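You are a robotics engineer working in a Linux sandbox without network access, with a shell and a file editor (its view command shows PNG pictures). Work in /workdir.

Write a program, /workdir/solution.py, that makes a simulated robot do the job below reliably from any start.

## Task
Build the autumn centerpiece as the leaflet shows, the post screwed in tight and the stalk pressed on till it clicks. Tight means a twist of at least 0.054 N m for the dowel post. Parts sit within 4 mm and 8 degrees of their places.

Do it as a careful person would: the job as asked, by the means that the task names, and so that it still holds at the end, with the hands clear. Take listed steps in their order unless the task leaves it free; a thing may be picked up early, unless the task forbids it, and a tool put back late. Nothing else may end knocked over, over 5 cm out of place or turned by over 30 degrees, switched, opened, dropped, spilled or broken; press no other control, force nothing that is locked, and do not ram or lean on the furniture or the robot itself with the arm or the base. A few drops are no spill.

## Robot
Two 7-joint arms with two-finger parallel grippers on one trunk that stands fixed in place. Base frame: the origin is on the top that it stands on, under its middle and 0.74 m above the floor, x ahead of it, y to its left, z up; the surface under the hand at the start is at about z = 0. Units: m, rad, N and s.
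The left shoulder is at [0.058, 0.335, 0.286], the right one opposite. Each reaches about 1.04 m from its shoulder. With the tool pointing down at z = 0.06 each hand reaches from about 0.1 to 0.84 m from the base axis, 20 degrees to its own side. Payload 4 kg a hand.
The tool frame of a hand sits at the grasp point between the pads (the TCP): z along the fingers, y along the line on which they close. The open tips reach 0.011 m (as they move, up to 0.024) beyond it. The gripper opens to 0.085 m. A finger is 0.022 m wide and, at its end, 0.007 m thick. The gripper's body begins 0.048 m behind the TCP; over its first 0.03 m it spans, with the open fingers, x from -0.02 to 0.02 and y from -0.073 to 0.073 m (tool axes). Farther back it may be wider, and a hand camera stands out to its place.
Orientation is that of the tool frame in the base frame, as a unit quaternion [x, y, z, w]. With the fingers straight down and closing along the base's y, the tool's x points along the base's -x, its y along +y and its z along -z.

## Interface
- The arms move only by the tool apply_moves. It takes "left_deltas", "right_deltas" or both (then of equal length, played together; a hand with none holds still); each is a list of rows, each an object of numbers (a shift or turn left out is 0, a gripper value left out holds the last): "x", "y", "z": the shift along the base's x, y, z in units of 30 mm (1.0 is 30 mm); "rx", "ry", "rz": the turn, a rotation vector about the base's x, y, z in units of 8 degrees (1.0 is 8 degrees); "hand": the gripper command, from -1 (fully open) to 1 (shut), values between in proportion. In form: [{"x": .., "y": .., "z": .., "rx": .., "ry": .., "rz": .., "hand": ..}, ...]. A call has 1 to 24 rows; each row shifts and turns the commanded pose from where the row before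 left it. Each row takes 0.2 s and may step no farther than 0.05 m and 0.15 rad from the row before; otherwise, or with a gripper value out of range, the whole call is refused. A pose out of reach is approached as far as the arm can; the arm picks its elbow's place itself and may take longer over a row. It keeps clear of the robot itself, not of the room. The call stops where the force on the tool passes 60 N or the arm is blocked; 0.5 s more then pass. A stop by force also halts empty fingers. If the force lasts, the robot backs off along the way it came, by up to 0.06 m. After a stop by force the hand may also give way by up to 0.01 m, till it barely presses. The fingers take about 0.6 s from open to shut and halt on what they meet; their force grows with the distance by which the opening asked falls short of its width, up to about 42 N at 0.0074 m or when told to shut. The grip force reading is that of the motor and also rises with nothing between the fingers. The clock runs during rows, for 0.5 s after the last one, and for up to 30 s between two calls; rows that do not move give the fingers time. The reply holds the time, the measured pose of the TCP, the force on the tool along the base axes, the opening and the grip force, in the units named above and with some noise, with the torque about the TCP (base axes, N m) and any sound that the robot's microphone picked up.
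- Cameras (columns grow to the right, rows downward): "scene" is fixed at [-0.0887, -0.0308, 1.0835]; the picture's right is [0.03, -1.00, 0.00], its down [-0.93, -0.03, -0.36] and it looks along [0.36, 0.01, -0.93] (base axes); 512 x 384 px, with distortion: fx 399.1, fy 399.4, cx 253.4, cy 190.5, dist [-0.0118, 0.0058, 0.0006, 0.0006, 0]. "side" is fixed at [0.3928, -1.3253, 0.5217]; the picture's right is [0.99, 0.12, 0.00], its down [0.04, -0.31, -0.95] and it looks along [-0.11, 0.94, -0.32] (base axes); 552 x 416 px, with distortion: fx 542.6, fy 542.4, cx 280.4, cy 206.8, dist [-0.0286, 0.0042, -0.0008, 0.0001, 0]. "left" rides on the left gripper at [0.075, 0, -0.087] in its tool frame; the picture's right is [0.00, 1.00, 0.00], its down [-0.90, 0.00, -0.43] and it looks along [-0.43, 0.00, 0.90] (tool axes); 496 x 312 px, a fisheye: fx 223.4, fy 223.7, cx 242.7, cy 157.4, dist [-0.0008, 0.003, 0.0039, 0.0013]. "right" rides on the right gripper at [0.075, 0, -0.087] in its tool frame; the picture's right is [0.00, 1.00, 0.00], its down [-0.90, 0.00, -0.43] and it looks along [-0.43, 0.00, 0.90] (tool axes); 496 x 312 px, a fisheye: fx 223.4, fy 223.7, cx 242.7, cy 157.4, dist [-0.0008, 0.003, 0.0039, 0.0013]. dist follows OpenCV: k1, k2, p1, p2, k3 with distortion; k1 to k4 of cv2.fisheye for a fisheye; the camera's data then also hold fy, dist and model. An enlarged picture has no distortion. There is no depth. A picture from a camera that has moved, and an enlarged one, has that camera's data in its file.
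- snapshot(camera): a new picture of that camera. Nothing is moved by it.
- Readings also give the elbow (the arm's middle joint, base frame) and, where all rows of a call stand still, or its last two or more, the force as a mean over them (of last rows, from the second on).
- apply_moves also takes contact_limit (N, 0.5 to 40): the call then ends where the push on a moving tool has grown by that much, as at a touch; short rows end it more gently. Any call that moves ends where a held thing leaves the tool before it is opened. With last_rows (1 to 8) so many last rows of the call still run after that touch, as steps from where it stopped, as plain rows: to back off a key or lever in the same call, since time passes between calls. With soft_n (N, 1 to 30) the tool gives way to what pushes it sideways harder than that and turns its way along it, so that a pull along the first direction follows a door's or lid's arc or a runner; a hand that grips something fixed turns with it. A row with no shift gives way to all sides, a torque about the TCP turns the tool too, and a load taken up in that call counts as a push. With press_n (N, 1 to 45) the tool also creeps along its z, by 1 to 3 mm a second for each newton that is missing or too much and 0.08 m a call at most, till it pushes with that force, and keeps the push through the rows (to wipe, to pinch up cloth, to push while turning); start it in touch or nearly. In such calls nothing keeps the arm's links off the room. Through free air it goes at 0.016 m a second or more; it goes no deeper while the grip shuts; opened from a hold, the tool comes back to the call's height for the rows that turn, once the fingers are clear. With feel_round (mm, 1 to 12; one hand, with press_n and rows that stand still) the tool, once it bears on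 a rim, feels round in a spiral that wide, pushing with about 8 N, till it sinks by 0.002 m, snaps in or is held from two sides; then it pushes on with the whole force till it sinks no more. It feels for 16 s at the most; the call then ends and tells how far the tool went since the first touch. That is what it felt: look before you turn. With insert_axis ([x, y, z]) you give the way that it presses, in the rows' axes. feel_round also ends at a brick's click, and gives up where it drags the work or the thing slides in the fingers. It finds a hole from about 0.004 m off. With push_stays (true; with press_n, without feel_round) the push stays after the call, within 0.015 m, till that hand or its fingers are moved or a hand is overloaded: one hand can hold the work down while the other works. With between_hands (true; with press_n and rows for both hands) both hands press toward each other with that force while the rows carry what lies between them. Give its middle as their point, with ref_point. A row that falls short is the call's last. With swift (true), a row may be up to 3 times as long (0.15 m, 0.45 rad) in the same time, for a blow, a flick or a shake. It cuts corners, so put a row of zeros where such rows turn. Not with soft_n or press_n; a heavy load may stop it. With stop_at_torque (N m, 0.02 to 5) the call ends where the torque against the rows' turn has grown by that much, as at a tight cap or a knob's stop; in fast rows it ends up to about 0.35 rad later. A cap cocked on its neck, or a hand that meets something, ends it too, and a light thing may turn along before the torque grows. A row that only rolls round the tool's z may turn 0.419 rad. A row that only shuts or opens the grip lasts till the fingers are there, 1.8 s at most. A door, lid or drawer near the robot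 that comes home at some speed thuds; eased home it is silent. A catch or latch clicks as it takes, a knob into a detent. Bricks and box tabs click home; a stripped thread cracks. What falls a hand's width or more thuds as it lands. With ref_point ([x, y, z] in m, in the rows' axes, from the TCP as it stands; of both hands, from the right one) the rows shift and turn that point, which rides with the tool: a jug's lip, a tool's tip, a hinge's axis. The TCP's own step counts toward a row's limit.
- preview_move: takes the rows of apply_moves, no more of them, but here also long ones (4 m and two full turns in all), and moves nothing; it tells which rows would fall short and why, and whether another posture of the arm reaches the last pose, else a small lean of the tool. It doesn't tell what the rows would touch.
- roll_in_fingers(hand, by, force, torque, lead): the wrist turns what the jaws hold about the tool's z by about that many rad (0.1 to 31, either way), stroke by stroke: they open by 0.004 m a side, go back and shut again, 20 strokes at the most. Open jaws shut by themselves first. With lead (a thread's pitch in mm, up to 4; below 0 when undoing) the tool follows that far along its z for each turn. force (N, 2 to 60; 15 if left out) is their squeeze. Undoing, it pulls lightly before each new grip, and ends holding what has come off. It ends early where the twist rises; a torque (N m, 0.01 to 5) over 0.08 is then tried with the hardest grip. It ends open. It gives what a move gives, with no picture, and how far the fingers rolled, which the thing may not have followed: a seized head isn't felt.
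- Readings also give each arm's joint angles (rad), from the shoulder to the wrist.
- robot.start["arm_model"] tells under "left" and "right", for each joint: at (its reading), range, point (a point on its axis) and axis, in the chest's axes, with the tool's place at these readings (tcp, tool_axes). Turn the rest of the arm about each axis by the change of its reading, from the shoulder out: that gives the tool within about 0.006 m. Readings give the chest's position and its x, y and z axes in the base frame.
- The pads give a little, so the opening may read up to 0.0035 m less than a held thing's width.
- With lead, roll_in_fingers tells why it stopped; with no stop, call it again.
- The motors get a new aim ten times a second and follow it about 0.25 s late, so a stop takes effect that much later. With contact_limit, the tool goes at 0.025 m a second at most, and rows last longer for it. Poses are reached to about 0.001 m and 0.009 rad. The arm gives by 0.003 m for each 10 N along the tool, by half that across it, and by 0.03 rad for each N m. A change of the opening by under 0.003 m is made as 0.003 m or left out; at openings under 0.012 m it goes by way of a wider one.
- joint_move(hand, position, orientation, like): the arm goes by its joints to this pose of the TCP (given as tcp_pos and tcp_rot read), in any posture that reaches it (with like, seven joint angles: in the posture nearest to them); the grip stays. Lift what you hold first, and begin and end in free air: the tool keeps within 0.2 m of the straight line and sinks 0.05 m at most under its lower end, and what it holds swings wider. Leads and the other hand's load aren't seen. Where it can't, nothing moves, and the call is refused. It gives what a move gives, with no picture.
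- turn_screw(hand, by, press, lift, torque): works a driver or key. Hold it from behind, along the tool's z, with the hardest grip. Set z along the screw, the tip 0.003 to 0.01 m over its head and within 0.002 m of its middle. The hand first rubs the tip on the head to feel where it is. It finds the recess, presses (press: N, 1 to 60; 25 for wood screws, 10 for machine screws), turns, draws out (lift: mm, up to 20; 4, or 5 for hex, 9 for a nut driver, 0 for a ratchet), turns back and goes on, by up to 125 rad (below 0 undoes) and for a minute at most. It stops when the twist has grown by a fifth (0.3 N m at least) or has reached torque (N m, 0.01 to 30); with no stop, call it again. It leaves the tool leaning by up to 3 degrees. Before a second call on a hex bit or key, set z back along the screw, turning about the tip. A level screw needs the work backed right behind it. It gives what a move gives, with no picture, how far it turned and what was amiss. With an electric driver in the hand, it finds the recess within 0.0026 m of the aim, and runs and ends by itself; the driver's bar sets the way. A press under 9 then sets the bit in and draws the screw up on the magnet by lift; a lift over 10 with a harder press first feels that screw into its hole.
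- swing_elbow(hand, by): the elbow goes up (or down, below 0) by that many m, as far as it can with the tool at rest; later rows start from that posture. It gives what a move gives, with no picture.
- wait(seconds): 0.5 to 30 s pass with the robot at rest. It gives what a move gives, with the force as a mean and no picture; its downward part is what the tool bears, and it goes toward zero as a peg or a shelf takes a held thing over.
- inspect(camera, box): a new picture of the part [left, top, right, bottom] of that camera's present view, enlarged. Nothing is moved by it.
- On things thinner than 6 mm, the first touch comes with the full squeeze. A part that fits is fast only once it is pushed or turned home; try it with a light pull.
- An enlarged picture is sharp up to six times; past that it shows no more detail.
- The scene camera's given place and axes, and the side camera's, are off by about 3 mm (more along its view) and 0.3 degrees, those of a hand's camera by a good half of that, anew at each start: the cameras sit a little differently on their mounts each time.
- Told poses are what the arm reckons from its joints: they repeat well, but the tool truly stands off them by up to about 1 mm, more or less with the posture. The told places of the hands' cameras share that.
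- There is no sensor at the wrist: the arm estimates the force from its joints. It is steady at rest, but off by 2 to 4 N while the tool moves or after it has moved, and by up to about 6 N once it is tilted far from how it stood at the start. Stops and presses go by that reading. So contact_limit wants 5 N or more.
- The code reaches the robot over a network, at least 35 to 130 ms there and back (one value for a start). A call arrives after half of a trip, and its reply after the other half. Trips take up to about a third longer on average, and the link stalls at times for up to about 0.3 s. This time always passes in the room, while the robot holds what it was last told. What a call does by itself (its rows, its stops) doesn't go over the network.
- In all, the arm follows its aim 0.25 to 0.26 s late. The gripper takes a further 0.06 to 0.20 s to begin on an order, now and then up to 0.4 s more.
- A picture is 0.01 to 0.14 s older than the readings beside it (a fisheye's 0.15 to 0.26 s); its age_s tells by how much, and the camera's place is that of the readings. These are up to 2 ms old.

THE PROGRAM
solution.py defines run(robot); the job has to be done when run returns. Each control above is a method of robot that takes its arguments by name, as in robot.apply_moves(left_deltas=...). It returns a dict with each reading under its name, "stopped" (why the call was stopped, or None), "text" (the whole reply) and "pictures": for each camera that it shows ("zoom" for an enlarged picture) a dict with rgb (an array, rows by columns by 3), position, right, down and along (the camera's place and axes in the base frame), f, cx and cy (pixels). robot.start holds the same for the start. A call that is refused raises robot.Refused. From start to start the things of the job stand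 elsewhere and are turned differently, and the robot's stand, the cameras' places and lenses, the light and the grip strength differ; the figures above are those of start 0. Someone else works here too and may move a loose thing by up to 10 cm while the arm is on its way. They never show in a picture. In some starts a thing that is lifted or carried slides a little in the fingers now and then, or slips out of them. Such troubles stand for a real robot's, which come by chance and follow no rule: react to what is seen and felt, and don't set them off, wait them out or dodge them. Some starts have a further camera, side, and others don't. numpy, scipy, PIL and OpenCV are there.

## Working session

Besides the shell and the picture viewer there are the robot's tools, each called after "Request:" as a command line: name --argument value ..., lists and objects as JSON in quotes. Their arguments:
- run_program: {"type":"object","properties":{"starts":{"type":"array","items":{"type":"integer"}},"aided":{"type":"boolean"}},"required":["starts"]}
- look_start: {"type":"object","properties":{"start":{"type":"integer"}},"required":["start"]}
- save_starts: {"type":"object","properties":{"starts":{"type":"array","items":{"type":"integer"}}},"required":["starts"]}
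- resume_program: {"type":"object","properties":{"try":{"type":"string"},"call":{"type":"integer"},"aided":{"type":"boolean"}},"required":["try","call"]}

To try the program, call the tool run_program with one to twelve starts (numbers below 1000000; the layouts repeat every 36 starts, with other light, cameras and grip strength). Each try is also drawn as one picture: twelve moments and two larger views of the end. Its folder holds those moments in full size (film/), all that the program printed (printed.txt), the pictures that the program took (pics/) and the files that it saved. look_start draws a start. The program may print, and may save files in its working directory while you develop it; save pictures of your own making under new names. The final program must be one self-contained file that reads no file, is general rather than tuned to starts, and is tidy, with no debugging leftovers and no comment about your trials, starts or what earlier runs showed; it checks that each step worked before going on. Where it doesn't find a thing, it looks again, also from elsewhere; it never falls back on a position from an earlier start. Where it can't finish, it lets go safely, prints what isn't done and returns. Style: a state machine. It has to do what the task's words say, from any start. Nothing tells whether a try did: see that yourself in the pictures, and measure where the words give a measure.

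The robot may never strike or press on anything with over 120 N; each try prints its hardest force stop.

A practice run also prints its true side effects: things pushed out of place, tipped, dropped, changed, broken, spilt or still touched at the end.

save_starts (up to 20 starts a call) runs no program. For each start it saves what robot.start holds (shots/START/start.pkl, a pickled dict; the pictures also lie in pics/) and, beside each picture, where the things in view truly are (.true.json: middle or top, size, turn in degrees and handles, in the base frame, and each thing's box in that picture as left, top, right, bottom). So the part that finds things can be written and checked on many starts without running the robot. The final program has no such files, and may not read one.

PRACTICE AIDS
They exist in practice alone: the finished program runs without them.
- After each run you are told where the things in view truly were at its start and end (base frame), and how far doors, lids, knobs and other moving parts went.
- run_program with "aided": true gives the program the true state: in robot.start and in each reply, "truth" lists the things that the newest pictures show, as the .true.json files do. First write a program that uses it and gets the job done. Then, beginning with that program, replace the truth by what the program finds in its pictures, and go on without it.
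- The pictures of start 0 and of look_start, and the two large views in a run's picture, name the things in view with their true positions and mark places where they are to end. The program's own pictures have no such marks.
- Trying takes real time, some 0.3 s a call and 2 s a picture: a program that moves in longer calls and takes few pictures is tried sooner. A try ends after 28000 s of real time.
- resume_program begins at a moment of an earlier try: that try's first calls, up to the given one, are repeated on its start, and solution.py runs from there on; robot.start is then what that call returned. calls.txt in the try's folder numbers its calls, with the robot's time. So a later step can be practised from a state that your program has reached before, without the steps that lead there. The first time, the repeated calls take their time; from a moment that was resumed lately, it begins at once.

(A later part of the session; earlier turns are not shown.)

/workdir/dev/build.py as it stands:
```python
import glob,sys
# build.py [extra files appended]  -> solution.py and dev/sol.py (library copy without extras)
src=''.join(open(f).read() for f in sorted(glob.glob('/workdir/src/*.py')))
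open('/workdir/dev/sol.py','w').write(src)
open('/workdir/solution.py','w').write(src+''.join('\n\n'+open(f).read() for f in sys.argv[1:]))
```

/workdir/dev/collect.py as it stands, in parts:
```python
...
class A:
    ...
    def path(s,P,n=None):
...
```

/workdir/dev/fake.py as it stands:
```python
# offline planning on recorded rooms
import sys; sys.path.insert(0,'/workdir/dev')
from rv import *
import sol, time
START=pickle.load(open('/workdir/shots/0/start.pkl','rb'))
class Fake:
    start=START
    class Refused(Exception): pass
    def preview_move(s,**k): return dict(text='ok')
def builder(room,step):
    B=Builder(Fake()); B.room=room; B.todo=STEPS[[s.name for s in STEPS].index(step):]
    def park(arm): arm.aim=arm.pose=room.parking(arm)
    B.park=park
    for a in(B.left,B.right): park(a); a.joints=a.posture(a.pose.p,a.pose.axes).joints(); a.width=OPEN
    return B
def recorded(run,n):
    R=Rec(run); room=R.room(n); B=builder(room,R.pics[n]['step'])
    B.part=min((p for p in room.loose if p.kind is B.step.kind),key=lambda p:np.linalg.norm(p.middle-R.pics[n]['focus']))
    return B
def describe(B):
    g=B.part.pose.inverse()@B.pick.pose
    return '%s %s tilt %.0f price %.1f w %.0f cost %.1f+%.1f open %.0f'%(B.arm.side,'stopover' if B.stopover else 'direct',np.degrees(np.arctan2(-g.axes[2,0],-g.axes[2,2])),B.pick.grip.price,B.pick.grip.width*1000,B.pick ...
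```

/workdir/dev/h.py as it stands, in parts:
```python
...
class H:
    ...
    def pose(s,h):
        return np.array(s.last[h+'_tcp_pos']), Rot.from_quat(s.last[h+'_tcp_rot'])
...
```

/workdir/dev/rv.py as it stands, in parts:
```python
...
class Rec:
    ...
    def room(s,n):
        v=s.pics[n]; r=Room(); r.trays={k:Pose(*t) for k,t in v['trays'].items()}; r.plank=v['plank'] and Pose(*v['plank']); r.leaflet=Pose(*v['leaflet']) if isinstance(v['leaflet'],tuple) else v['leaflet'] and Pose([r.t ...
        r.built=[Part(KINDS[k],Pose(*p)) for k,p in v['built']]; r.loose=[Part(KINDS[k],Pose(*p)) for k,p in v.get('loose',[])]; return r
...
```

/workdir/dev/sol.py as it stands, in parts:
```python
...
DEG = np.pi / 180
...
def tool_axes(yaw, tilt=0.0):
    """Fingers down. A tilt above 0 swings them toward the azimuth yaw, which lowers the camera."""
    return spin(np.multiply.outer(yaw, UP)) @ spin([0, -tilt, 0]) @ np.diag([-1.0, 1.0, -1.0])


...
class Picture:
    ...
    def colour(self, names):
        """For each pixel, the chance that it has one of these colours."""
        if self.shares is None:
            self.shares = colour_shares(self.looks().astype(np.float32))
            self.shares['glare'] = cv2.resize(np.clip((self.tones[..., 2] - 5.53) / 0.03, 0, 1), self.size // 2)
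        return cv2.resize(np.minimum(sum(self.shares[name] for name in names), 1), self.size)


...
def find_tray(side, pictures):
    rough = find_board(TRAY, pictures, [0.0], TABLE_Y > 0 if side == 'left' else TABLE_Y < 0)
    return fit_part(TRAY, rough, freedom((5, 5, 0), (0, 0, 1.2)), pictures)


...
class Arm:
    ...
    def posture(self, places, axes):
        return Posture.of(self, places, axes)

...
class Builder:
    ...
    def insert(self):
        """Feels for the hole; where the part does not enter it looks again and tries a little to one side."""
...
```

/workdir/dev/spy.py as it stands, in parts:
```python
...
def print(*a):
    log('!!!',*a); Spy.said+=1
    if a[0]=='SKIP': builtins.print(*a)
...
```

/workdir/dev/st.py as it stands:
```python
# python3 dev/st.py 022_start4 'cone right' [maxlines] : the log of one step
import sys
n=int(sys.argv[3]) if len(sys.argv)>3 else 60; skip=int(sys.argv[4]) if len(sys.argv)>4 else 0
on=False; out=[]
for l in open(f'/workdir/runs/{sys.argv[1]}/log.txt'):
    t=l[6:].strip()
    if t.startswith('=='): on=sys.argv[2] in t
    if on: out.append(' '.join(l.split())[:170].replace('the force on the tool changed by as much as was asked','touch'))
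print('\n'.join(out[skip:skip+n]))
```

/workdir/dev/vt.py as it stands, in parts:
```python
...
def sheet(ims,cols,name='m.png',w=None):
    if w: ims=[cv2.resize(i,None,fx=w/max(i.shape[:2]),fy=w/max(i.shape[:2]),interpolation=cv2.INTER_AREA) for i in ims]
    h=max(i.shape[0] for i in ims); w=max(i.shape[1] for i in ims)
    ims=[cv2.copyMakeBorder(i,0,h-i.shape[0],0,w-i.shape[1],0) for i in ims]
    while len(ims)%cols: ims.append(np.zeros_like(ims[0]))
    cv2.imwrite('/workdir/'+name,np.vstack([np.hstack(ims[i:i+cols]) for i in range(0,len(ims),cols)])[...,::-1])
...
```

Request:
run_program --starts '[111,119,120,121,122,123,124,125]' --aided true

```text
start 111: the program ran to its end; ended at 878 s after 566 calls; force stops 0; side effects: none; picture: runs/033_start111/film.png
truly, at the start (base frame, m): centerpiece plank middle [0.305, -0.094, 0.016], turned 4.0 degrees; large wooden leaf middle [0.345, 0.191, 0.021], turned -90.0 degrees; orange wooden pumpkin middle [0.258, 0.16, 0.03], turned -90.0 degrees; small wooden leaf middle [0.347, -0.321, 0.021], turned -90.0 degrees; lilac wooden pumpkin middle [0.227, -0.298, 0.027], turned 27.0 degrees; cream wooden pumpkin middle [0.377, 0.076, 0.014], turned -75.0 degrees; candle holder middle [0.086, 0.132, 0.016], turned -153.0 degrees; dinner candle middle [0.445, 0.302, 0.063], turned -90.0 degrees; pegged pine cone middle [0.381, 0.305, 0.044], turned -27.0 degrees; candle holder middle [0.396, -0.465, 0.025], turned -16.0 degrees; dinner candle middle [0.445, -0.43, 0.063], turned -90.0 degrees; pegged pine cone middle [0.435, -0.299, 0.044], turned -12.0 degrees; red silk dahlia middle [0.255, 0.302, 0.04], turned -90.0 degrees; yellow silk dahlia middle [0.113, -0.424, 0.031],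 turned -71.0 degrees; pink silk dahlia middle [0.241, -0.486, 0.04], turned 100.0 degrees; dowel post middle [0.445, 0.23, 0.078], turned -90.0 degrees
truly, at the end (base frame, m): centerpiece plank middle [0.305, -0.094, 0.016], turned 4.0 degrees; large wooden leaf middle [0.345, 0.191, 0.021], turned -90.0 degrees; orange wooden pumpkin middle [0.258, 0.16, 0.03], turned -90.0 degrees; small wooden leaf middle [0.347, -0.321, 0.021], turned -90.0 degrees; lilac wooden pumpkin middle [0.227, -0.298, 0.027], turned 26.0 degrees; cream wooden pumpkin middle [0.377, 0.076, 0.014], turned -75.0 degrees; candle holder middle [0.432, -0.086, 0.037], turned 129.0 degrees; dinner candle middle [0.178, -0.103, 0.089], turned -161.0 degrees; pegged pine cone middle [0.374, -0.058, 0.048], turned 161.0 degrees; candle holder middle [0.177, -0.103, 0.037], turned 138.0 degrees; dinner candle middle [0.432, -0.086, 0.089], turned -74.0 degrees; pegged pine cone middle [0.231, -0.067, 0.048], turned 135.0 degrees; red silk dahlia middle [0.249, -0.138, 0.046], turned -63.0 degrees; yellow silk dahlia middle [0.308, -0.141, 0.046], turned -52.0 degrees; pink silk dahlia middle [0.368, -0.13, 0.046], turned 35.0 degrees; dowel post middle [0.445, 0.23, 0.078], turned -90.0 degrees

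start 119: the program ran to its end; ended at 481 s after 284 calls; force stops 0; side effects: none; picture: runs/033_start119/film.png
truly, at the start (base frame, m): centerpiece plank middle [0.268, -0.001, 0.016], turned -36.0 degrees; large wooden leaf middle [0.345, 0.291, 0.021], turned -90.0 degrees; orange wooden pumpkin middle [0.25, 0.324, 0.03], turned -98.0 degrees; small wooden leaf middle [0.347, -0.221, 0.021], turned -90.0 degrees; lilac wooden pumpkin middle [0.055, -0.207, 0.018], turned 149.0 degrees; cream wooden pumpkin middle [0.419, 0.282, 0.023], turned -134.0 degrees; candle holder middle [0.251, 0.431, 0.025], turned -70.0 degrees; dinner candle middle [0.445, 0.402, 0.063], turned -90.0 degrees; pegged pine cone middle [0.317, 0.421, 0.044], turned -104.0 degrees; candle holder middle [0.438, -0.423, 0.017], turned 0.0 degrees; dinner candle middle [0.445, -0.33, 0.063], turned -90.0 degrees; pegged pine cone middle [0.499, -0.356, 0.035], turned -96.0 degrees; red silk dahlia middle [0.146, 0.253, 0.031], turned 141.0 degrees; yellow silk dahlia middle [0.252, -0.28, 0.04], turned -90.0 degrees; pink silk dahlia middle [0.212, -0.353, 0.04], turned 174.0 degrees; dowel post middle [0.445, 0.33, 0.078], turned -90.0 degrees
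truly, at the end (base frame, m): centerpiece plank middle [0.268, -0.001, 0.016], turned -36.0 degrees; large wooden leaf middle [0.345, 0.291, 0.021], turned -90.0 degrees; orange wooden pumpkin middle [0.25, 0.324, 0.03], turned -98.0 degrees; small wooden leaf middle [0.347, -0.221, 0.021], turned -90.0 degrees; lilac wooden pumpkin middle [0.055, -0.207, 0.018], turned 149.0 degrees; cream wooden pumpkin middle [0.419, 0.282, 0.023], turned -134.0 degrees; candle holder middle [0.165, 0.074, 0.037], turned -173.0 degrees; dinner candle middle [0.371, -0.075, 0.089], turned 117.0 degrees; pegged pine cone middle [0.317, 0.421, 0.044], turned -104.0 degrees; candle holder middle [0.371, -0.076, 0.037], turned -49.0 degrees; dinner candle middle [0.166, 0.075, 0.089], turned -13.0 degrees; pegged pine cone middle [0.499, -0.356, 0.035], turned -96.0 degrees; red silk dahlia middle [0.146, 0.253, 0.031], turned 141.0 degrees; yellow silk dahlia middle [0.252, -0.28, 0.04], turned -90.0 degrees; pink silk dahlia middle [0.212, -0.353, 0.04], turned 174.0 degrees; dowel post middle [0.445, 0.33, 0.078], turned -90.0 degrees

start 120: the program ran to its end; ended at 792 s after 458 calls; force stops 0; side effects: none; picture: runs/033_start120/film.png
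truly, at the start (base frame, m): centerpiece plank middle [0.25, -0.111, 0.016], turned 160.0 degrees; large wooden leaf middle [0.295, 0.141, 0.021], turned -90.0 degrees; orange wooden pumpkin middle [0.075, 0.073, 0.021], turned 175.0 degrees; small wooden leaf middle [0.297, -0.371, 0.021], turned -90.0 degrees; lilac wooden pumpkin middle [0.165, -0.326, 0.027], turned 57.0 degrees; cream wooden pumpkin middle [0.371, 0.079, 0.023], turned -14.0 degrees; candle holder middle [0.201, 0.145, 0.025], turned 145.0 degrees; dinner candle middle [0.395, 0.252, 0.063], turned -90.0 degrees; pegged pine cone middle [0.34, 0.278, 0.044], turned -143.0 degrees; candle holder middle [0.277, -0.513, 0.025], turned -176.0 degrees; dinner candle middle [0.395, -0.48, 0.063], turned -90.0 degrees; pegged pine cone middle [0.603, -0.408, 0.021], turned 85.0 degrees; red silk dahlia middle [0.096, 0.158, 0.031], turned 55.0 degrees; yellow silk dahlia middle [0.069, -0.427, 0.031], turned 72.0 degrees; pink silk dahlia middle [0.162, -0.506, 0.04], turned -21.0 degrees; dowel post middle [0.395, 0.18, 0.078], turned -90.0 degrees
truly, at the end (base frame, m): centerpiece plank middle [0.25, -0.111, 0.016], turned 160.0 degrees; large wooden leaf middle [0.295, 0.141, 0.021], turned -90.0 degrees; orange wooden pumpkin middle [0.075, 0.073, 0.021], turned 175.0 degrees; small wooden leaf middle [0.297, -0.371, 0.021], turned -90.0 degrees; lilac wooden pumpkin middle [0.165, -0.326, 0.027], turned 57.0 degrees; cream wooden pumpkin middle [0.371, 0.079, 0.023], turned -14.0 degrees; candle holder middle [0.13, -0.067, 0.037], turned 133.0 degrees; dinner candle middle [0.372, -0.155, 0.089], turned -87.0 degrees; pegged pine cone middle [0.307, -0.166, 0.048], turned 151.0 degrees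; candle holder middle [0.371, -0.155, 0.037], turned 135.0 degrees; dinner candle middle [0.13, -0.066, 0.089], turned 79.0 degrees; pegged pine cone middle [0.603, -0.408, 0.021], turned 85.0 degrees; red silk dahlia middle [0.096, 0.158, 0.031], turned 55.0 degrees; yellow silk dahlia middle [0.069, -0.427, 0.031], turned 72.0 degrees; pink silk dahlia middle [0.162, -0.506, 0.04], turned -21.0 degrees; dowel post middle [0.395, 0.18, 0.078], turned -90.0 degrees

start 121: the program ran to its end; ended at 767 s after 434 calls; force stops 0; side effects: none; picture: runs/033_start121/film.png
truly, at the start (base frame, m): centerpiece plank middle [0.301, 0.018, 0.016], turned 132.0 degrees; large wooden leaf middle [0.345, 0.291, 0.021], turned -90.0 degrees; orange wooden pumpkin middle [0.258, 0.26, 0.03], turned -90.0 degrees; small wooden leaf middle [0.342, -0.215, 0.021], turned -89.0 degrees; lilac wooden pumpkin middle [0.192, -0.198, 0.022], turned -65.0 degrees; cream wooden pumpkin middle [0.433, 0.225, 0.023], turned 164.0 degrees; candle holder middle [0.252, 0.33, 0.025], turned -90.0 degrees; dinner candle middle [0.445, 0.402, 0.063], turned -90.0 degrees; pegged pine cone middle [0.347, 0.402, 0.044], turned -90.0 degrees; candle holder middle [0.379, -0.365, 0.025], turned 12.0 degrees; dinner candle middle [0.441, -0.323, 0.063], turned -89.0 degrees; pegged pine cone middle [0.435, -0.228, 0.044], turned -89.0 degrees; red silk dahlia middle [0.152, 0.224, 0.031], turned 158.0 degrees; yellow silk dahlia middle [0.243, -0.314, 0.04], turned -91.0 degrees; pink silk dahlia middle [0.173, -0.448, 0.031], turned 152.0 degrees; dowel post middle [0.445, 0.33, 0.078], turned -90.0 degrees
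truly, at the end (base frame, m): centerpiece plank middle [0.301, 0.018, 0.016], turned 132.0 degrees; large wooden leaf middle [0.345, 0.291, 0.021], turned -90.0 degrees; orange wooden pumpkin middle [0.258, 0.26, 0.03], turned -90.0 degrees; small wooden leaf middle [0.342, -0.215, 0.021], turned -89.0 degrees; lilac wooden pumpkin middle [0.192, -0.198, 0.022], turned -65.0 degrees; cream wooden pumpkin middle [0.433, 0.225, 0.023], turned 164.0 degrees; candle holder middle [0.215, 0.112, 0.037], turned -130.0 degrees; dinner candle middle [0.388, -0.077, 0.089], turned -116.0 degrees; pegged pine cone middle [0.347, 0.402, 0.044], turned -90.0 degrees; candle holder middle [0.387, -0.077, 0.037], turned 108.0 degrees; dinner candle middle [0.444, -0.099, 0.011], turned -32.0 degrees; pegged pine cone middle [0.435, -0.228, 0.044], turned -89.0 degrees; red silk dahlia middle [0.152, 0.224, 0.031], turned 158.0 degrees; yellow silk dahlia middle [0.243, -0.314, 0.04], turned -91.0 degrees; pink silk dahlia middle [0.173, -0.448, 0.031], turned 152.0 degrees; dowel post middle [0.445, 0.33, 0.078], turned -90.0 degrees
SKIP candle at holder right

start 122: the program ran to its end; ended at 862 s after 543 calls; force stops 0; side effects: none; picture: runs/033_start122/film.png
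truly, at the start (base frame, m): centerpiece plank middle [0.305, 0.091, 0.016], turned 173.0 degrees; large wooden leaf middle [0.345, 0.291, 0.021], turned -90.0 degrees; orange wooden pumpkin middle [0.251, 0.294, 0.03], turned 131.0 degrees; small wooden leaf middle [0.347, -0.221, 0.021], turned -90.0 degrees; lilac wooden pumpkin middle [0.128, -0.173, 0.018], turned 171.0 degrees; cream wooden pumpkin middle [0.541, 0.358, 0.014], turned 89.0 degrees; candle holder middle [0.075, 0.222, 0.016], turned 73.0 degrees; dinner candle middle [0.445, 0.402, 0.063], turned -90.0 degrees; pegged pine cone middle [0.378, 0.427, 0.044], turned 117.0 degrees; candle holder middle [0.288, -0.289, 0.025], turned -65.0 degrees; dinner candle middle [0.445, -0.33, 0.063], turned -90.0 degrees; pegged pine cone middle [0.44, -0.235, 0.044], turned -90.0 degrees; red silk dahlia middle [0.255, 0.402, 0.04], turned -90.0 degrees; yellow silk dahlia middle [0.155, -0.356, 0.031], turned -136.0 degrees; pink silk dahlia middle [0.238, -0.378, 0.04], turned 174.0 degrees; dowel post middle [0.445, 0.33, 0.078], turned -90.0 degrees
truly, at the end (base frame, m): centerpiece plank middle [0.305, 0.091, 0.016], turned 173.0 degrees; large wooden leaf middle [0.345, 0.291, 0.021], turned -90.0 degrees; orange wooden pumpkin middle [0.251, 0.294, 0.03], turned 131.0 degrees; small wooden leaf middle [0.347, -0.221, 0.021], turned -90.0 degrees; lilac wooden pumpkin middle [0.128, -0.173, 0.018], turned 171.0 degrees; cream wooden pumpkin middle [0.541, 0.358, 0.014], turned 89.0 degrees; candle holder middle [0.178, 0.106, 0.037], turned 89.0 degrees; dinner candle middle [0.432, 0.074, 0.089], turned -104.0 degrees; pegged pine cone middle [0.372, 0.05, 0.048], turned 66.0 degrees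; candle holder middle [0.432, 0.074, 0.037], turned 86.0 degrees; dinner candle middle [0.178, 0.107, 0.089], turned -26.0 degrees; pegged pine cone middle [0.23, 0.068, 0.048], turned 151.0 degrees; red silk dahlia middle [0.37, 0.123, 0.046], turned -127.0 degrees; yellow silk dahlia middle [0.155, -0.356, 0.031], turned -136.0 degrees; pink silk dahlia middle [0.251, 0.138, 0.046], turned 153.0 degrees; dowel post middle [0.445, 0.33, 0.078], turned -90.0 degrees

start 123: the program ran to its end; ended at 540 s after 332 calls; force stops 0; side effects: none; picture: runs/033_start123/film.png
truly, at the start (base frame, m): centerpiece plank middle [0.263, -0.076, 0.016], turned -94.0 degrees; large wooden leaf middle [0.345, 0.191, 0.021], turned -90.0 degrees; orange wooden pumpkin middle [0.234, 0.199, 0.03], turned 161.0 degrees; small wooden leaf middle [0.347, -0.321, 0.021], turned -90.0 degrees; lilac wooden pumpkin middle [0.142, -0.28, 0.018], turned -90.0 degrees; cream wooden pumpkin middle [0.432, 0.126, 0.023], turned -86.0 degrees; candle holder middle [0.142, 0.156, 0.016], turned -90.0 degrees; dinner candle middle [0.445, 0.302, 0.063], turned -90.0 degrees; pegged pine cone middle [0.391, 0.316, 0.044], turned 17.0 degrees; candle holder middle [0.29, -0.374, 0.025], turned 100.0 degrees; dinner candle middle [0.445, -0.43, 0.063], turned -90.0 degrees; pegged pine cone middle [0.411, -0.353, 0.044], turned -28.0 degrees; red silk dahlia middle [0.255, 0.302, 0.04], turned -90.0 degrees; yellow silk dahlia middle [0.169, -0.392, 0.031], turned 176.0 degrees; pink silk dahlia middle [0.22, -0.458, 0.04], turned -118.0 degrees; dowel post middle [0.445, 0.23, 0.078], turned -90.0 degrees
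truly, at the end (base frame, m): centerpiece plank middle [0.263, -0.076, 0.016], turned -94.0 degrees; large wooden leaf middle [0.345, 0.191, 0.021], turned -90.0 degrees; orange wooden pumpkin middle [0.234, 0.199, 0.03], turned 161.0 degrees; small wooden leaf middle [0.347, -0.321, 0.021], turned -90.0 degrees; lilac wooden pumpkin middle [0.142, -0.28, 0.018], turned -90.0 degrees; cream wooden pumpkin middle [0.432, 0.126, 0.023], turned -86.0 degrees; candle holder middle [0.273, 0.051, 0.037], turned -72.0 degrees; dinner candle middle [0.254, -0.204, 0.089], turned -136.0 degrees; pegged pine cone middle [0.301, -0.007, 0.048], turned 12.0 degrees; candle holder middle [0.254, -0.204, 0.037], turned -126.0 degrees; dinner candle middle [0.273, 0.051, 0.089], turned -19.0 degrees; pegged pine cone middle [0.411, -0.353, 0.044], turned -28.0 degrees; red silk dahlia middle [0.255, 0.302, 0.04], turned -90.0 degrees; yellow silk dahlia middle [0.169, -0.392, 0.031], turned 176.0 degrees; pink silk dahlia middle [0.22, -0.458, 0.04], turned -118.0 degrees; dowel post middle [0.445, 0.23, 0.078], turned -90.0 degrees

start 124: the program ran to its end; ended at 526 s after 333 calls; force stops 0; side effects: none; picture: runs/033_start124/film.png
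truly, at the start (base frame, m): centerpiece plank middle [0.272, 0.039, 0.016], turned -90.0 degrees; large wooden leaf middle [0.345, 0.291, 0.021], turned -90.0 degrees; orange wooden pumpkin middle [0.258, 0.26, 0.03], turned -90.0 degrees; small wooden leaf middle [0.347, -0.221, 0.021], turned -90.0 degrees; lilac wooden pumpkin middle [0.133, -0.204, 0.018], turned -94.0 degrees; cream wooden pumpkin middle [0.486, 0.268, 0.023], turned 6.0 degrees; candle holder middle [0.113, 0.206, 0.016], turned 142.0 degrees; dinner candle middle [0.445, 0.402, 0.063], turned -90.0 degrees; pegged pine cone middle [0.427, 0.259, 0.044], turned -95.0 degrees; candle holder middle [0.474, -0.23, 0.025], turned -137.0 degrees; dinner candle middle [0.445, -0.33, 0.063], turned -90.0 degrees; pegged pine cone middle [0.27, -0.222, 0.044], turned -23.0 degrees; red silk dahlia middle [0.255, 0.402, 0.04], turned -90.0 degrees; yellow silk dahlia middle [0.246, -0.375, 0.04], turned -47.0 degrees; pink silk dahlia middle [0.16, -0.328, 0.031], turned 173.0 degrees; dowel post middle [0.445, 0.33, 0.078], turned -90.0 degrees
truly, at the end (base frame, m): centerpiece plank middle [0.272, 0.039, 0.016], turned -90.0 degrees; large wooden leaf middle [0.345, 0.291, 0.021], turned -90.0 degrees; orange wooden pumpkin middle [0.258, 0.26, 0.03], turned -90.0 degrees; small wooden leaf middle [0.347, -0.221, 0.021], turned -90.0 degrees; lilac wooden pumpkin middle [0.133, -0.204, 0.018], turned -94.0 degrees; cream wooden pumpkin middle [0.486, 0.268, 0.023], turned 7.0 degrees; candle holder middle [0.273, 0.166, 0.037], turned 157.0 degrees; dinner candle middle [0.271, -0.089, 0.089], turned -179.0 degrees; pegged pine cone middle [0.304, 0.11, 0.048], turned 12.0 degrees; candle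 holder middle [0.271, -0.089, 0.037], turned -47.0 degrees; dinner candle middle [0.273, 0.167, 0.089], turned -70.0 degrees; pegged pine cone middle [0.27, -0.222, 0.044], turned -23.0 degrees; red silk dahlia middle [0.255, 0.402, 0.04], turned -90.0 degrees; yellow silk dahlia middle [0.246, -0.375, 0.04], turned -47.0 degrees; pink silk dahlia middle [0.16, -0.328, 0.031], turned 173.0 degrees; dowel post middle [0.445, 0.33, 0.078], turned -90.0 degrees

start 125: the program ran to its end; ended at 557 s after 348 calls; force stops 0; side effects: none; picture: runs/033_start125/film.png
truly, at the start (base frame, m): centerpiece plank middle [0.242, -0.048, 0.016], turned 21.0 degrees; large wooden leaf middle [0.345, 0.191, 0.021], turned -90.0 degrees; orange wooden pumpkin middle [0.135, 0.125, 0.021], turned 49.0 degrees; small wooden leaf middle [0.347, -0.321, 0.021], turned -90.0 degrees; lilac wooden pumpkin middle [0.152, -0.242, 0.018], turned -120.0 degrees; cream wooden pumpkin middle [0.44, 0.16, 0.023], turned -90.0 degrees; candle holder middle [0.252, 0.23, 0.025], turned -90.0 degrees; dinner candle middle [0.445, 0.302, 0.063], turned -90.0 degrees; pegged pine cone middle [0.366, 0.334, 0.044], turned 12.0 degrees; candle holder middle [0.368, -0.525, 0.017], turned -178.0 degrees; dinner candle middle [0.445, -0.43, 0.063], turned -90.0 degrees; pegged pine cone middle [0.499, -0.343, 0.035], turned 75.0 degrees; red silk dahlia middle [0.123, 0.223, 0.031], turned 6.0 degrees; yellow silk dahlia middle [0.05, -0.422, 0.031], turned 41.0 degrees; pink silk dahlia middle [0.242, -0.435, 0.04], turned -31.0 degrees; dowel post middle [0.445, 0.23, 0.078], turned -90.0 degrees
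truly, at the end (base frame, m): centerpiece plank middle [0.242, -0.048, 0.016], turned 21.0 degrees; large wooden leaf middle [0.345, 0.191, 0.021], turned -90.0 degrees; orange wooden pumpkin middle [0.135, 0.125, 0.021], turned 49.0 degrees; small wooden leaf middle [0.347, -0.321, 0.021], turned -90.0 degrees; lilac wooden pumpkin middle [0.152, -0.242, 0.018], turned -120.0 degrees; cream wooden pumpkin middle [0.44, 0.16, 0.023], turned -90.0 degrees; candle holder middle [0.362, -0.003, 0.037], turned -92.0 degrees; dinner candle middle [0.123, -0.094, 0.089], turned -167.0 degrees; pegged pine cone middle [0.366, 0.334, 0.044], turned 13.0 degrees; candle holder middle [0.123, -0.094, 0.037], turned 102.0 degrees; dinner candle middle [0.362, -0.002, 0.089], turned -133.0 degrees; pegged pine cone middle [0.499, -0.343, 0.035], turned 75.0 degrees; red silk dahlia middle [0.123, 0.223, 0.031], turned 6.0 degrees; yellow silk dahlia middle [0.05, -0.422, 0.031], turned 41.0 degrees; pink silk dahlia middle [0.312, -0.064, 0.046], turned -93.0 degrees; dowel post middle [0.445, 0.23, 0.078], turned -90.0 degrees
```

```bash
cd /workdir && python3 dev/sum.py 033 | cut -c1-230 | head -50; for s in 111 119 120 121 122 123 124 125; do echo "$s: $(awk '/== candle/{f=1} f' runs/033_start$s/log.txt | grep "plan \|touch\|insert foot" | sed -E 's/ +/ /g; s/price.*//; s/apply_moves.*z [0-9.]+/T/; s/insert foot.*/IN/; s/plan //' | cut -d' ' -f3- | tr '\n' '|' | cut -c1-230)"; done
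```

```text
# 111 878 END 0 real 858
    candle left | carry: dropped on purpose; ~candle
    candle right | ~candle x11; carry: dropped on purpose
    dahlia right | check: does not sit; locate: is not where it was
    cone right | check: does not sit; locate: is not where it was
    dahlia left | check: does not sit; locate: is not where it was
    dahlia middle | check: does not sit; locate: is not where it was
    cone left | check: does not sit; locate: is not where it was
# 119 481 END 0 real 554
    candle left | carry: dropped on purpose; ~candle
    candle right | ~candle x11; locate: is not where it was; carry: dropped on purpose
# 120 792 END 0 real 732
     | survey: the right arm fell short by 0.014 m; survey: the right arm fell short by 0.303 m; survey: the right arm fell short by 0.178 m
    candle left | carry: dropped on purpose; ~candle
    candle right | ~candle x20; locate: is not where it was; carry: dropped on purpose
    cone left | check: does not sit; locate: is not where it was
# 121 766 END 0 real 719
    candle left | carry: dropped on purpose; ~candle
    candle right | ~candle x62; locate: is not where it was x2; search: is nowhere to be seen; drag: lay where it could not be gripped x7; SKIP candle at holder right
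# 122 862 END 0 real 829
    candle left | carry: dropped on purpose; ~candle x7
    candle right | locate: is not where it was x2; carry: dropped on purpose; ~candle
    dahlia right | check: does not sit; locate: is not where it was
    cone right | check: does not sit; locate: is not where it was
    dahlia left | check: does not sit; locate: is not where it was
    cone left | check: does not sit; locate: is not where it was
# 123 540 END 0 real 566
    holder right | ~holder; grasp: has moved; locate: is not where it was
    candle left | carry: dropped on purpose; ~candle
    candle right | ~candle x11; carry: dropped on purpose
    cone left | check: does not sit; locate: is not where it was
# 124 526 END 0 real 580
    candle left | carry: dropped on purpose; ~candle
    candle right | ~candle x17; carry: dropped on purpose
    cone left | check: does not sit; locate: is not where it was
# 125 557 END 0 real 602
    holder left | insert: has turned in the fingers
    candle left | carry: dropped on purpose; ~candle
    candle right | ~candle x10; carry: dropped on purpose
    dahlia right | check: does not sit; locate: is not where it was
111: right tilt 20 |left tilt 20 |IN|right tilt 20 |right tilt 20 |IN|right tilt 20 |IN|left tilt 20 |IN|left tilt 20 |T|IN|right tilt 40 |T|T|IN|right tilt 20 |IN|
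119: left tilt 20 |right tilt 20 |IN|left tilt 20 |right tilt -90 |IN|
120: right tilt 20 |left tilt 20 |IN|right tilt 20 |right tilt 20 |IN|left tilt 20 |IN|
121: right tilt 20 |left tilt 20 |IN|right tilt -71 |right tilt -71 |right tilt -71 |right tilt -71 |right tilt -71 |right tilt -70 |right tilt -71 |
122: right tilt 20 |left tilt 20 |IN|left tilt 20 |right tilt 20 |IN|right tilt 20 |T|IN|right tilt 20 |IN|left tilt 20 |T|IN|left tilt 20 |IN|
123: left tilt 20 |right tilt 20 |IN|left tilt 20 |left tilt 20 |IN|left tilt 20 |IN|
124: left tilt 20 |right tilt 20 |IN|left tilt 20 |left tilt 20 |IN|left tilt 30 |IN|
125: right tilt 20 |left tilt 20 |IN|right tilt -65 |right tilt -75 |IN|right tilt 20 |IN|
```

```bash
cd /workdir && python3 dev/st.py 033_start121 'candle at holder right' 200 | grep -v "preview\|stops so far\|~~" | cut -c1-170 | head -70
```

```text
311 == candle at holder right #181 real 362
311 search #181
315 == candle at holder right #184 real 367
324 FAILED candle pics [54] 0.29(0.29)+0.79 err [-115.6 353.6 -27.6] tilt 0/0
324 !!! locate: the candle is not where it was
324 recover #191
329 == candle at holder right #193 real 381
329 search #193
448 == candle at holder right #258 real 475
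455 FAILED candle pics [70] 0.27(0.12)+0.00 err [ -4.7 -224.2 51.8] tilt 1/90
455 !!! locate: the candle is not where it was
455 recover #264
458 == candle at holder right #266 real 483
458 search #266
633 !!! search: the candle is nowhere to be seen
633 recover #364
636 == candle at holder right #366 real 595
636 search #366
650 == candle at holder right #375 real 604
659 locate candle pics [92, 93] 0.83(0.69)+0.49 err [ 1.3 -0.4 -1.4] tilt 90/90
659 plan right tilt -71 price 0.0 w 21 cost 0.0+0.0 open 37 drop 0 #382
659 drag #382
659 !!! drag: the candle lay where it could not be gripped
659 recover #382
670 == candle at holder right #384 real 623
676 locate candle pics [95, 96] 0.83(0.68)+0.48 err [ 1.4 -0.3 -1.3] tilt 90/90
676 plan right tilt -71 price 0.0 w 21 cost 0.0+0.0 open 37 drop 0 #390
676 drag #390
676 !!! drag: the candle lay where it could not be gripped
676 recover #390
686 == candle at holder right #392 real 639
691 locate candle pics [98, 99] 0.83(0.68)+0.47 err [ 1.5 -0.5 -1.7] tilt 90/90
691 plan right tilt -71 price 0.0 w 21 cost 0.0+0.0 open 37 drop 0 #398
691 drag #398
691 !!! drag: the candle lay where it could not be gripped
691 recover #398
700 == candle at holder right #400 real 653
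705 locate candle pics [101, 102] 0.84(0.70)+0.50 err [ 1.4 -0.1 -1.2] tilt 90/90
705 plan right tilt -71 price 0.0 w 21 cost 0.0+0.0 open 37 drop 0 #406
705 drag #406
705 !!! drag: the candle lay where it could not be gripped
705 recover #406
716 == candle at holder right #408 real 671
721 locate candle pics [104, 105] 0.83(0.69)+0.48 err [ 1.2 -0.2 -1.1] tilt 90/90
721 plan right tilt -71 price 0.0 w 21 cost 0.0+0.0 open 37 drop 0 #414
721 drag #414
721 !!! drag: the candle lay where it could not be gripped
721 recover #414
731 == candle at holder right #416 real 687
737 locate candle pics [107, 108] 0.82(0.69)+0.45 err [ 1.3 0.1 -0.7] tilt 90/90
737 plan right tilt -70 price 0.0 w 21 cost 0.0+0.0 open 37 drop 0 #422
737 drag #422
737 !!! drag: the candle lay where it could not be gripped
737 recover #422
746 == candle at holder right #424 real 702
751 locate candle pics [110, 111] 0.83(0.69)+0.45 err [ 1.5 -0.4 -1.7] tilt 90/90
751 plan right tilt -71 price 0.0 w 21 cost 0.0+0.0 open 37 drop 0 #430
751 drag #430
751 !!! drag: the candle lay where it could not be gripped
751 recover #430
760 !!! SKIP candle at holder right
766 END 0 real 719
```

```bash
cd /workdir && python3 dev/rv.py 033_start121 92,93,94,97 4; grep -n "survey\|fell short\|preview" runs/033_start120/log.txt | head -12 | cut -c1-220
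```

```text
2:   46 !!! survey: the right arm fell short by 0.014 m
5:   84 !!! survey: the right arm fell short by 0.303 m
8:  126 !!! survey: the right arm fell short by 0.178 m
10:  189     survey post 0.93 err [-0.7 -0.5 -0.1] tilt 1/0
11:  189     survey large leaf 1.89 err [-0.8 -1.8 -0.6] tilt 0/0
12:  189     survey orange pumpkin 1.71 err [ 0.0 -0.6  2.3] tilt 0/0
13:  189     survey small leaf 1.69 err [-0.1 -0.2 -2.6] tilt 1/0
14:  189     survey lilac pumpkin 2.05 err [-1.5  1.0 -3.1] tilt 1/0
15:  189     survey cream pumpkin 1.69 err [-1.3 -0.7  1.4] tilt 0/0
16:  189     survey stalk 1.62 at [ 409.3 -332.7   18.4] tilt 93
17:  189     survey cone 1.43 err [-0.2 -0.5 -0.0] tilt 1/0
18:  189     survey cone 1.41 err [-2.5  1.1 -3.1] tilt 61/108
```

View /workdir/m.png

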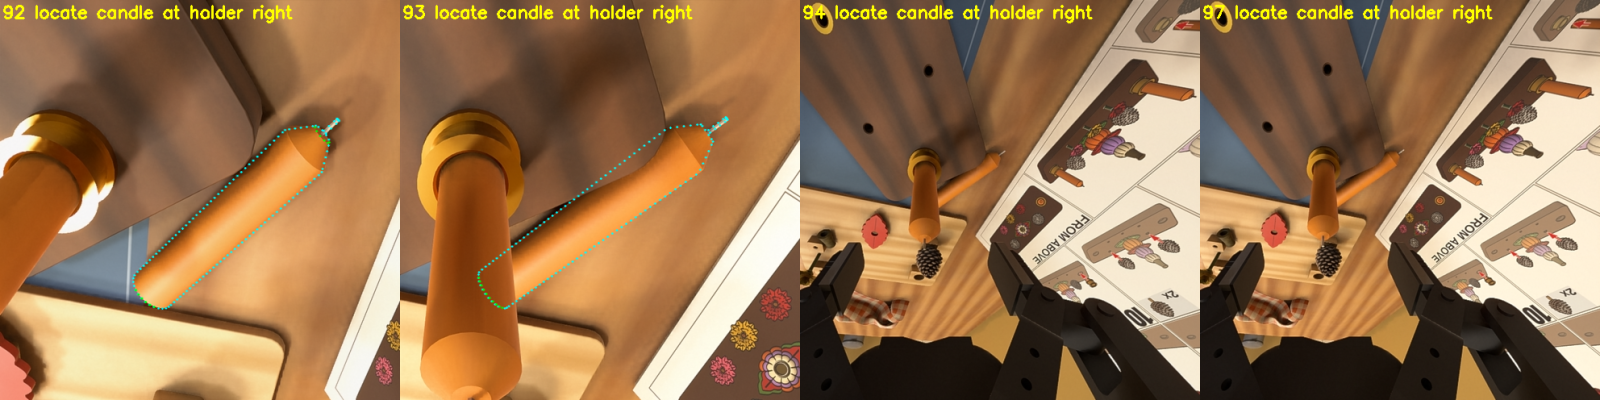

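```bash
cd /workdir && head -9 runs/033_start120/log.txt | cut -c1-260; sed -n 1,45p runs/033_start120/calls.txt | cut -c1-170; grep -l "survey: the" runs/0[2-3]*/log.txt
```

```text
   46     apply_moves #32  right hand out of reach, approached as far as the arm can: row 12 (row 12: joint 6 at its end (1 is at the shoulder); short by 0.013 m and 0.017 rad) F [1.9 0.2 0.7] z 408.6
   46 !!! survey: the right arm fell short by 0.014 m
   46    recover #32
   84     apply_moves #56  right hand out of reach, approached as far as the arm can: row 1 (row 1: joint 6 at its end (1 is at the shoulder); short by 0.028 m and 0.017 rad) F [ 0.1 -0.9  0.9] z 413.1
   84 !!! survey: the right arm fell short by 0.303 m
   84    recover #56
  126     apply_moves #80  right hand out of reach, approached as far as the arm can: row 5 (row 5: joint 6 at its end (1 is at the shoulder); short by 0.018 m and 0.0 rad) F [ 1.0 -0.4 -0.4] z 400.0
  126 !!! survey: the right arm fell short by 0.178 m
  126    recover #80
1 1.2 s apply_moves
2 1.4 s inspect
3 2.6 s apply_moves
4 2.8 s inspect
5 4.2 s apply_moves
6 5.5 s apply_moves
7 5.6 s inspect
8 6.9 s apply_moves
9 7.0 s inspect
10 8.2 s apply_moves
11 10.6 s swing_elbow
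12 13.3 s apply_moves
13 15.9 s apply_moves
14 16.0 s inspect
15 16.2 s inspect
16 19.1 s apply_moves
17 21.8 s apply_moves
18 21.9 s inspect
19 22.0 s inspect
20 24.7 s apply_moves
21 27.1 s apply_moves
22 27.3 s inspect
23 27.4 s inspect
24 28.9 s swing_elbow
25 31.8 s apply_moves
26 33.1 s swing_elbow
27 35.7 s apply_moves
28 35.9 s inspect
29 36.1 s inspect
30 39.4 s swing_elbow
31 42.6 s apply_moves
32 46.0 s apply_moves
33 47.6 s wait
34 48.7 s apply_moves
35 51.1 s apply_moves
36 53.6 s apply_moves
37 53.7 s inspect
38 53.9 s inspect
39 56.6 s apply_moves
40 59.2 s apply_moves
41 59.4 s inspect
42 59.5 s inspect
43 62.4 s apply_moves
44 65.0 s apply_moves
45 65.2 s inspect
runs/022_start11/log.txt
runs/022_start6/log.txt
runs/033_start120/log.txt
```

View /workdir/runs/033_start120/film.png

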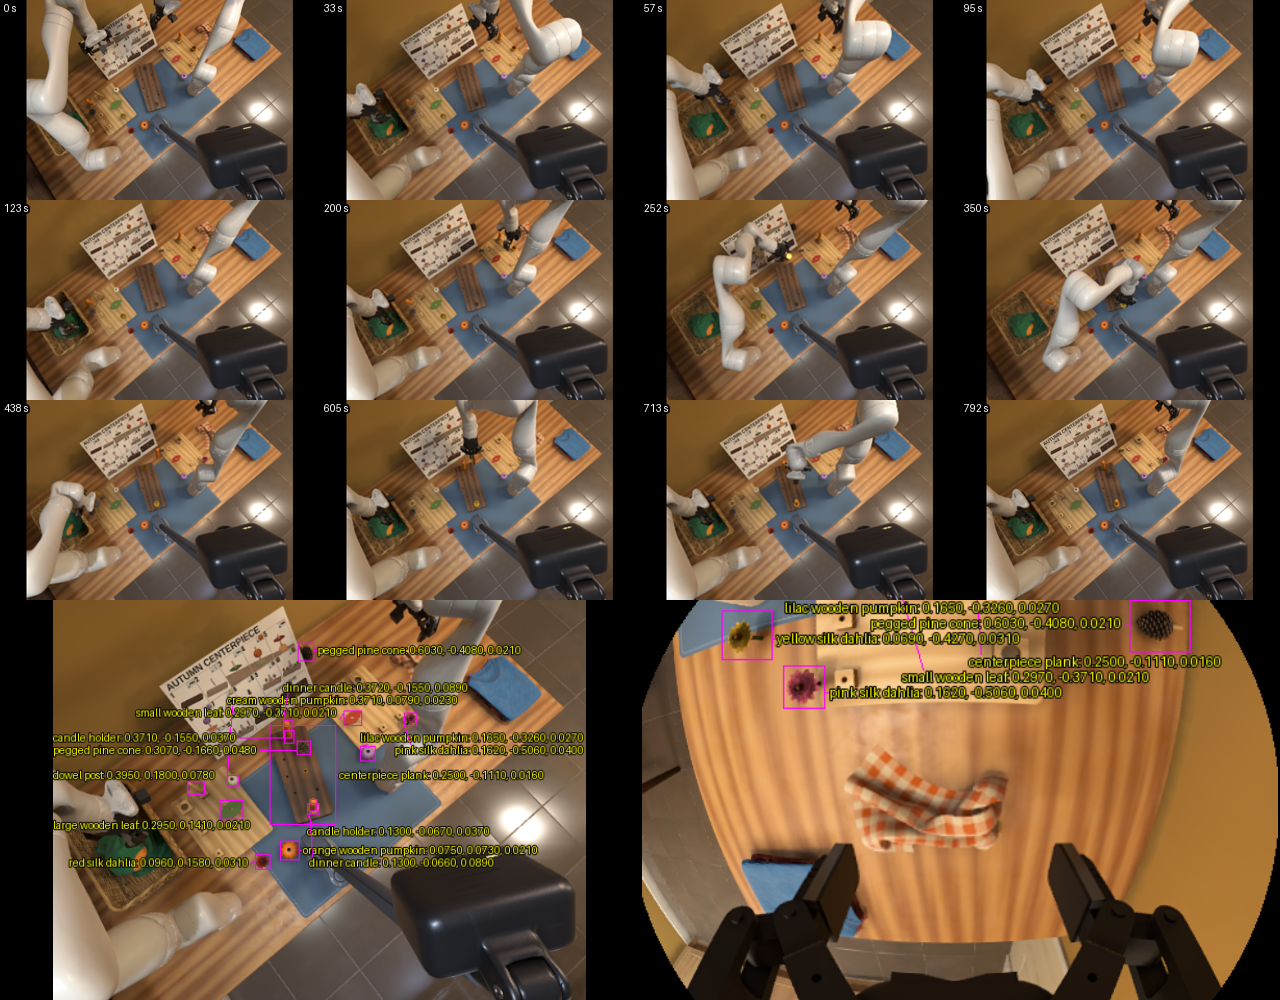

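```bash
cd /workdir && grep -h "survey: the" runs/022_start11/log.txt runs/022_start6/log.txt | head -4; python3 dev/build.py > /dev/null; cat > dev/t33.py <<'E'
import sys; sys.path.insert(0,'/workdir/dev')
from fake import *
R=Rec('033_start120'); n=max(R.pics); room=R.room(n); B=builder(room,'post at post')
print(START['arm_model']['right'].keys() if isinstance(START['arm_model']['right'],dict) else '', room.trays['right'].p, room.trays['left'].p)
for arm,ys in((B.right,(-0.12,-0.33,-0.45,-0.6,-0.66)),(B.left,(0.03,0.24,0.4,0.52))):
  for x in(0.31,0.28,0.25):
    out=''
    for y in ys:
        axes=tool_axes(arm.sign*90*DEG,-9*DEG); p=np.array([x,y,0.47])-axes@arm.mount.p; P=arm.posture(p,axes)
        out+=' | y %.2f bend %.2f roll %.2f d %.2f'%(y,P.bend,P.roll,P.distance)
    print(arm.side,x,out)
print([j['range'] for j in START['arm_model']['right']['joints']] if 'joints' in START['arm_model']['right'] else START['arm_model']['right'])
for n,v in R.pics.items():
    if v['state']=='survey' and n%2==0: print(n,v['side'],v['camera'][0],end=';')
E
python3 dev/t33.py
```

```text
  694 !!! resurvey: the right arm fell short by 0.154 m
  586 !!! resurvey: the right arm fell short by 0.178 m
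dict_keys(['at', 'range', 'point', 'axis', 'slides', 'tcp', 'tool_axes']) [ 0.3  -0.43  0.  ] [0.3  0.18 0.  ]
right 0.31  | y -0.12 bend 1.43 roll 0.15 d 0.48 | y -0.33 bend 1.55 roll 0.14 d 0.48 | y -0.45 bend 1.59 roll 0.12 d 0.52 | y -0.60 bend 1.68 roll 0.09 d 0.60 | y -0.66 bend 1.76 roll 0.08 d 0.64
right 0.28  | y -0.12 bend 1.43 roll 0.14 d 0.46 | y -0.33 bend 1.57 roll 0.14 d 0.46 | y -0.45 bend 1.59 roll 0.11 d 0.50 | y -0.60 bend 1.67 roll 0.08 d 0.59 | y -0.66 bend 1.74 roll 0.07 d 0.63
right 0.25  | y -0.12 bend 1.44 roll 0.14 d 0.45 | y -0.33 bend 1.59 roll 0.14 d 0.45 | y -0.45 bend 1.60 roll 0.10 d 0.49 | y -0.60 bend 1.67 roll 0.07 d 0.58 | y -0.66 bend 1.73 roll 0.06 d 0.62
left 0.31  | y 0.03 bend 1.38 roll -0.13 d 0.50 | y 0.24 bend 1.50 roll -0.16 d 0.47 | y 0.40 bend 1.57 roll -0.13 d 0.50 | y 0.52 bend 1.62 roll -0.10 d 0.55
left 0.28  | y 0.03 bend 1.38 roll -0.12 d 0.49 | y 0.24 bend 1.52 roll -0.16 d 0.45 | y 0.40 bend 1.58 roll -0.12 d 0.48 | y 0.52 bend 1.62 roll -0.09 d 0.54
left 0.25  | y 0.03 bend 1.37 roll -0.11 d 0.48 | y 0.24 bend 1.55 roll -0.16 d 0.44 | y 0.40 bend 1.60 roll -0.12 d 0.47 | y 0.52 bend 1.62 roll -0.09 d 0.53
{'at': [-0.14207, 0.32271, -0.77877, 1.50831, 0.22777, 1.40412, 2.4925], 'range': [[-3.05433, 3.05433], [-2.19911, 2.19911], [-3.05433, 3.05433], [0.03491, 2.53073], [-3.05433, 3.05433], [-2.04204, 2.04204], [-3.05433, 3.05433]], 'point': [[0.06, -0.33, -0.1283], [0.0592, -0.3353, 0.0], [0.1244, -0.3511, 0.1996], [0.1868, -0.3554, 0.4005], [0.3471, -0.2262, 0.3673], [0.4302, -0.1629, 0.3497], [0.4301, -0.1628, 0.1823]], 'axis': [[0.0, 0.0, 1.0], [0.1416, 0.9899, 0.0], [-0.3139, 0.0449, -0.9484], [-0.5587, 0.7989, 0.2227], [-0.7858, -0.5958, 0.166], [-0.6042, 0.7969, 0.0], [0.0001, 0.0, 1.0]], 'slides': [False, False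, False, False, False, False, False], 'tcp': [0.4301, -0.1628, 0.0402], 'tool_axes': [[-1.0, 0.0004, 0.0001], [0.0004, 1.0, 0.0], [-0.0001, 0.0, -1.0]]}
4 right [ 0.31 -0.33  0.47];6 left [0.31 0.03 0.47];8 left [0.31 0.24 0.47];10 right [ 0.31 -0.12  0.47];12 right [ 0.28 -0.33  0.47];14 left [0.28 0.03 0.47];16 left [0.28 0.24 0.47];18 right [ 0.28 -0.12  0.47];20 right [ 0.25 -0.33  0.47];22 left [0.25 0.03 0.47];24 left [0.25 0.24 0.47];26 right [ 0.25 -0.12  0.47];28 right [ 0.31 -0.33  0.47];30 left [0.31 0.03 0.47];32 left [0.31 0.24 0.47];34 right [ 0.31 -0.12  0.47];36 right [ 0.31 -0.57  0.47];
```

```bash
cd /workdir && cat > dev/t34.py <<'E'
import sys; sys.path.insert(0,'/workdir/dev')
from rv import *
R=Rec('033_start120')
for first in(4,12,20,28):
    P=[R[n] for n in range(first,first+8)]
    for side in('left','right'):
        f=find_tray(side,P); print(first,side,f.pose.p,'%.2f %.2f'%(f.support,f.fill))
P=[R[n] for n in (4,5,10,11)]
sheet([p.raw for p in P]+[np.dstack([p.colour(('pale',))*255]*3).astype('u1') for p in P],4,w=400)
E
python3 dev/t34.py
```

```text
4 left [0.3  0.18 0.  ] 0.75 0.76
4 right [ 0.43 -0.63  0.  ] 0.00 0.00
12 left [0.3  0.18 0.  ] 0.75 0.73
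12 right [ 0.43 -0.64  0.  ] 0.00 0.00
20 left [0.3  0.18 0.  ] 0.74 0.72
20 right [ 0.43 -0.64  0.  ] 0.00 0.00
28 left [0.3  0.18 0.  ] 0.74 0.74
28 right [ 0.3 -0.4  0. ] 0.20 0.21
```

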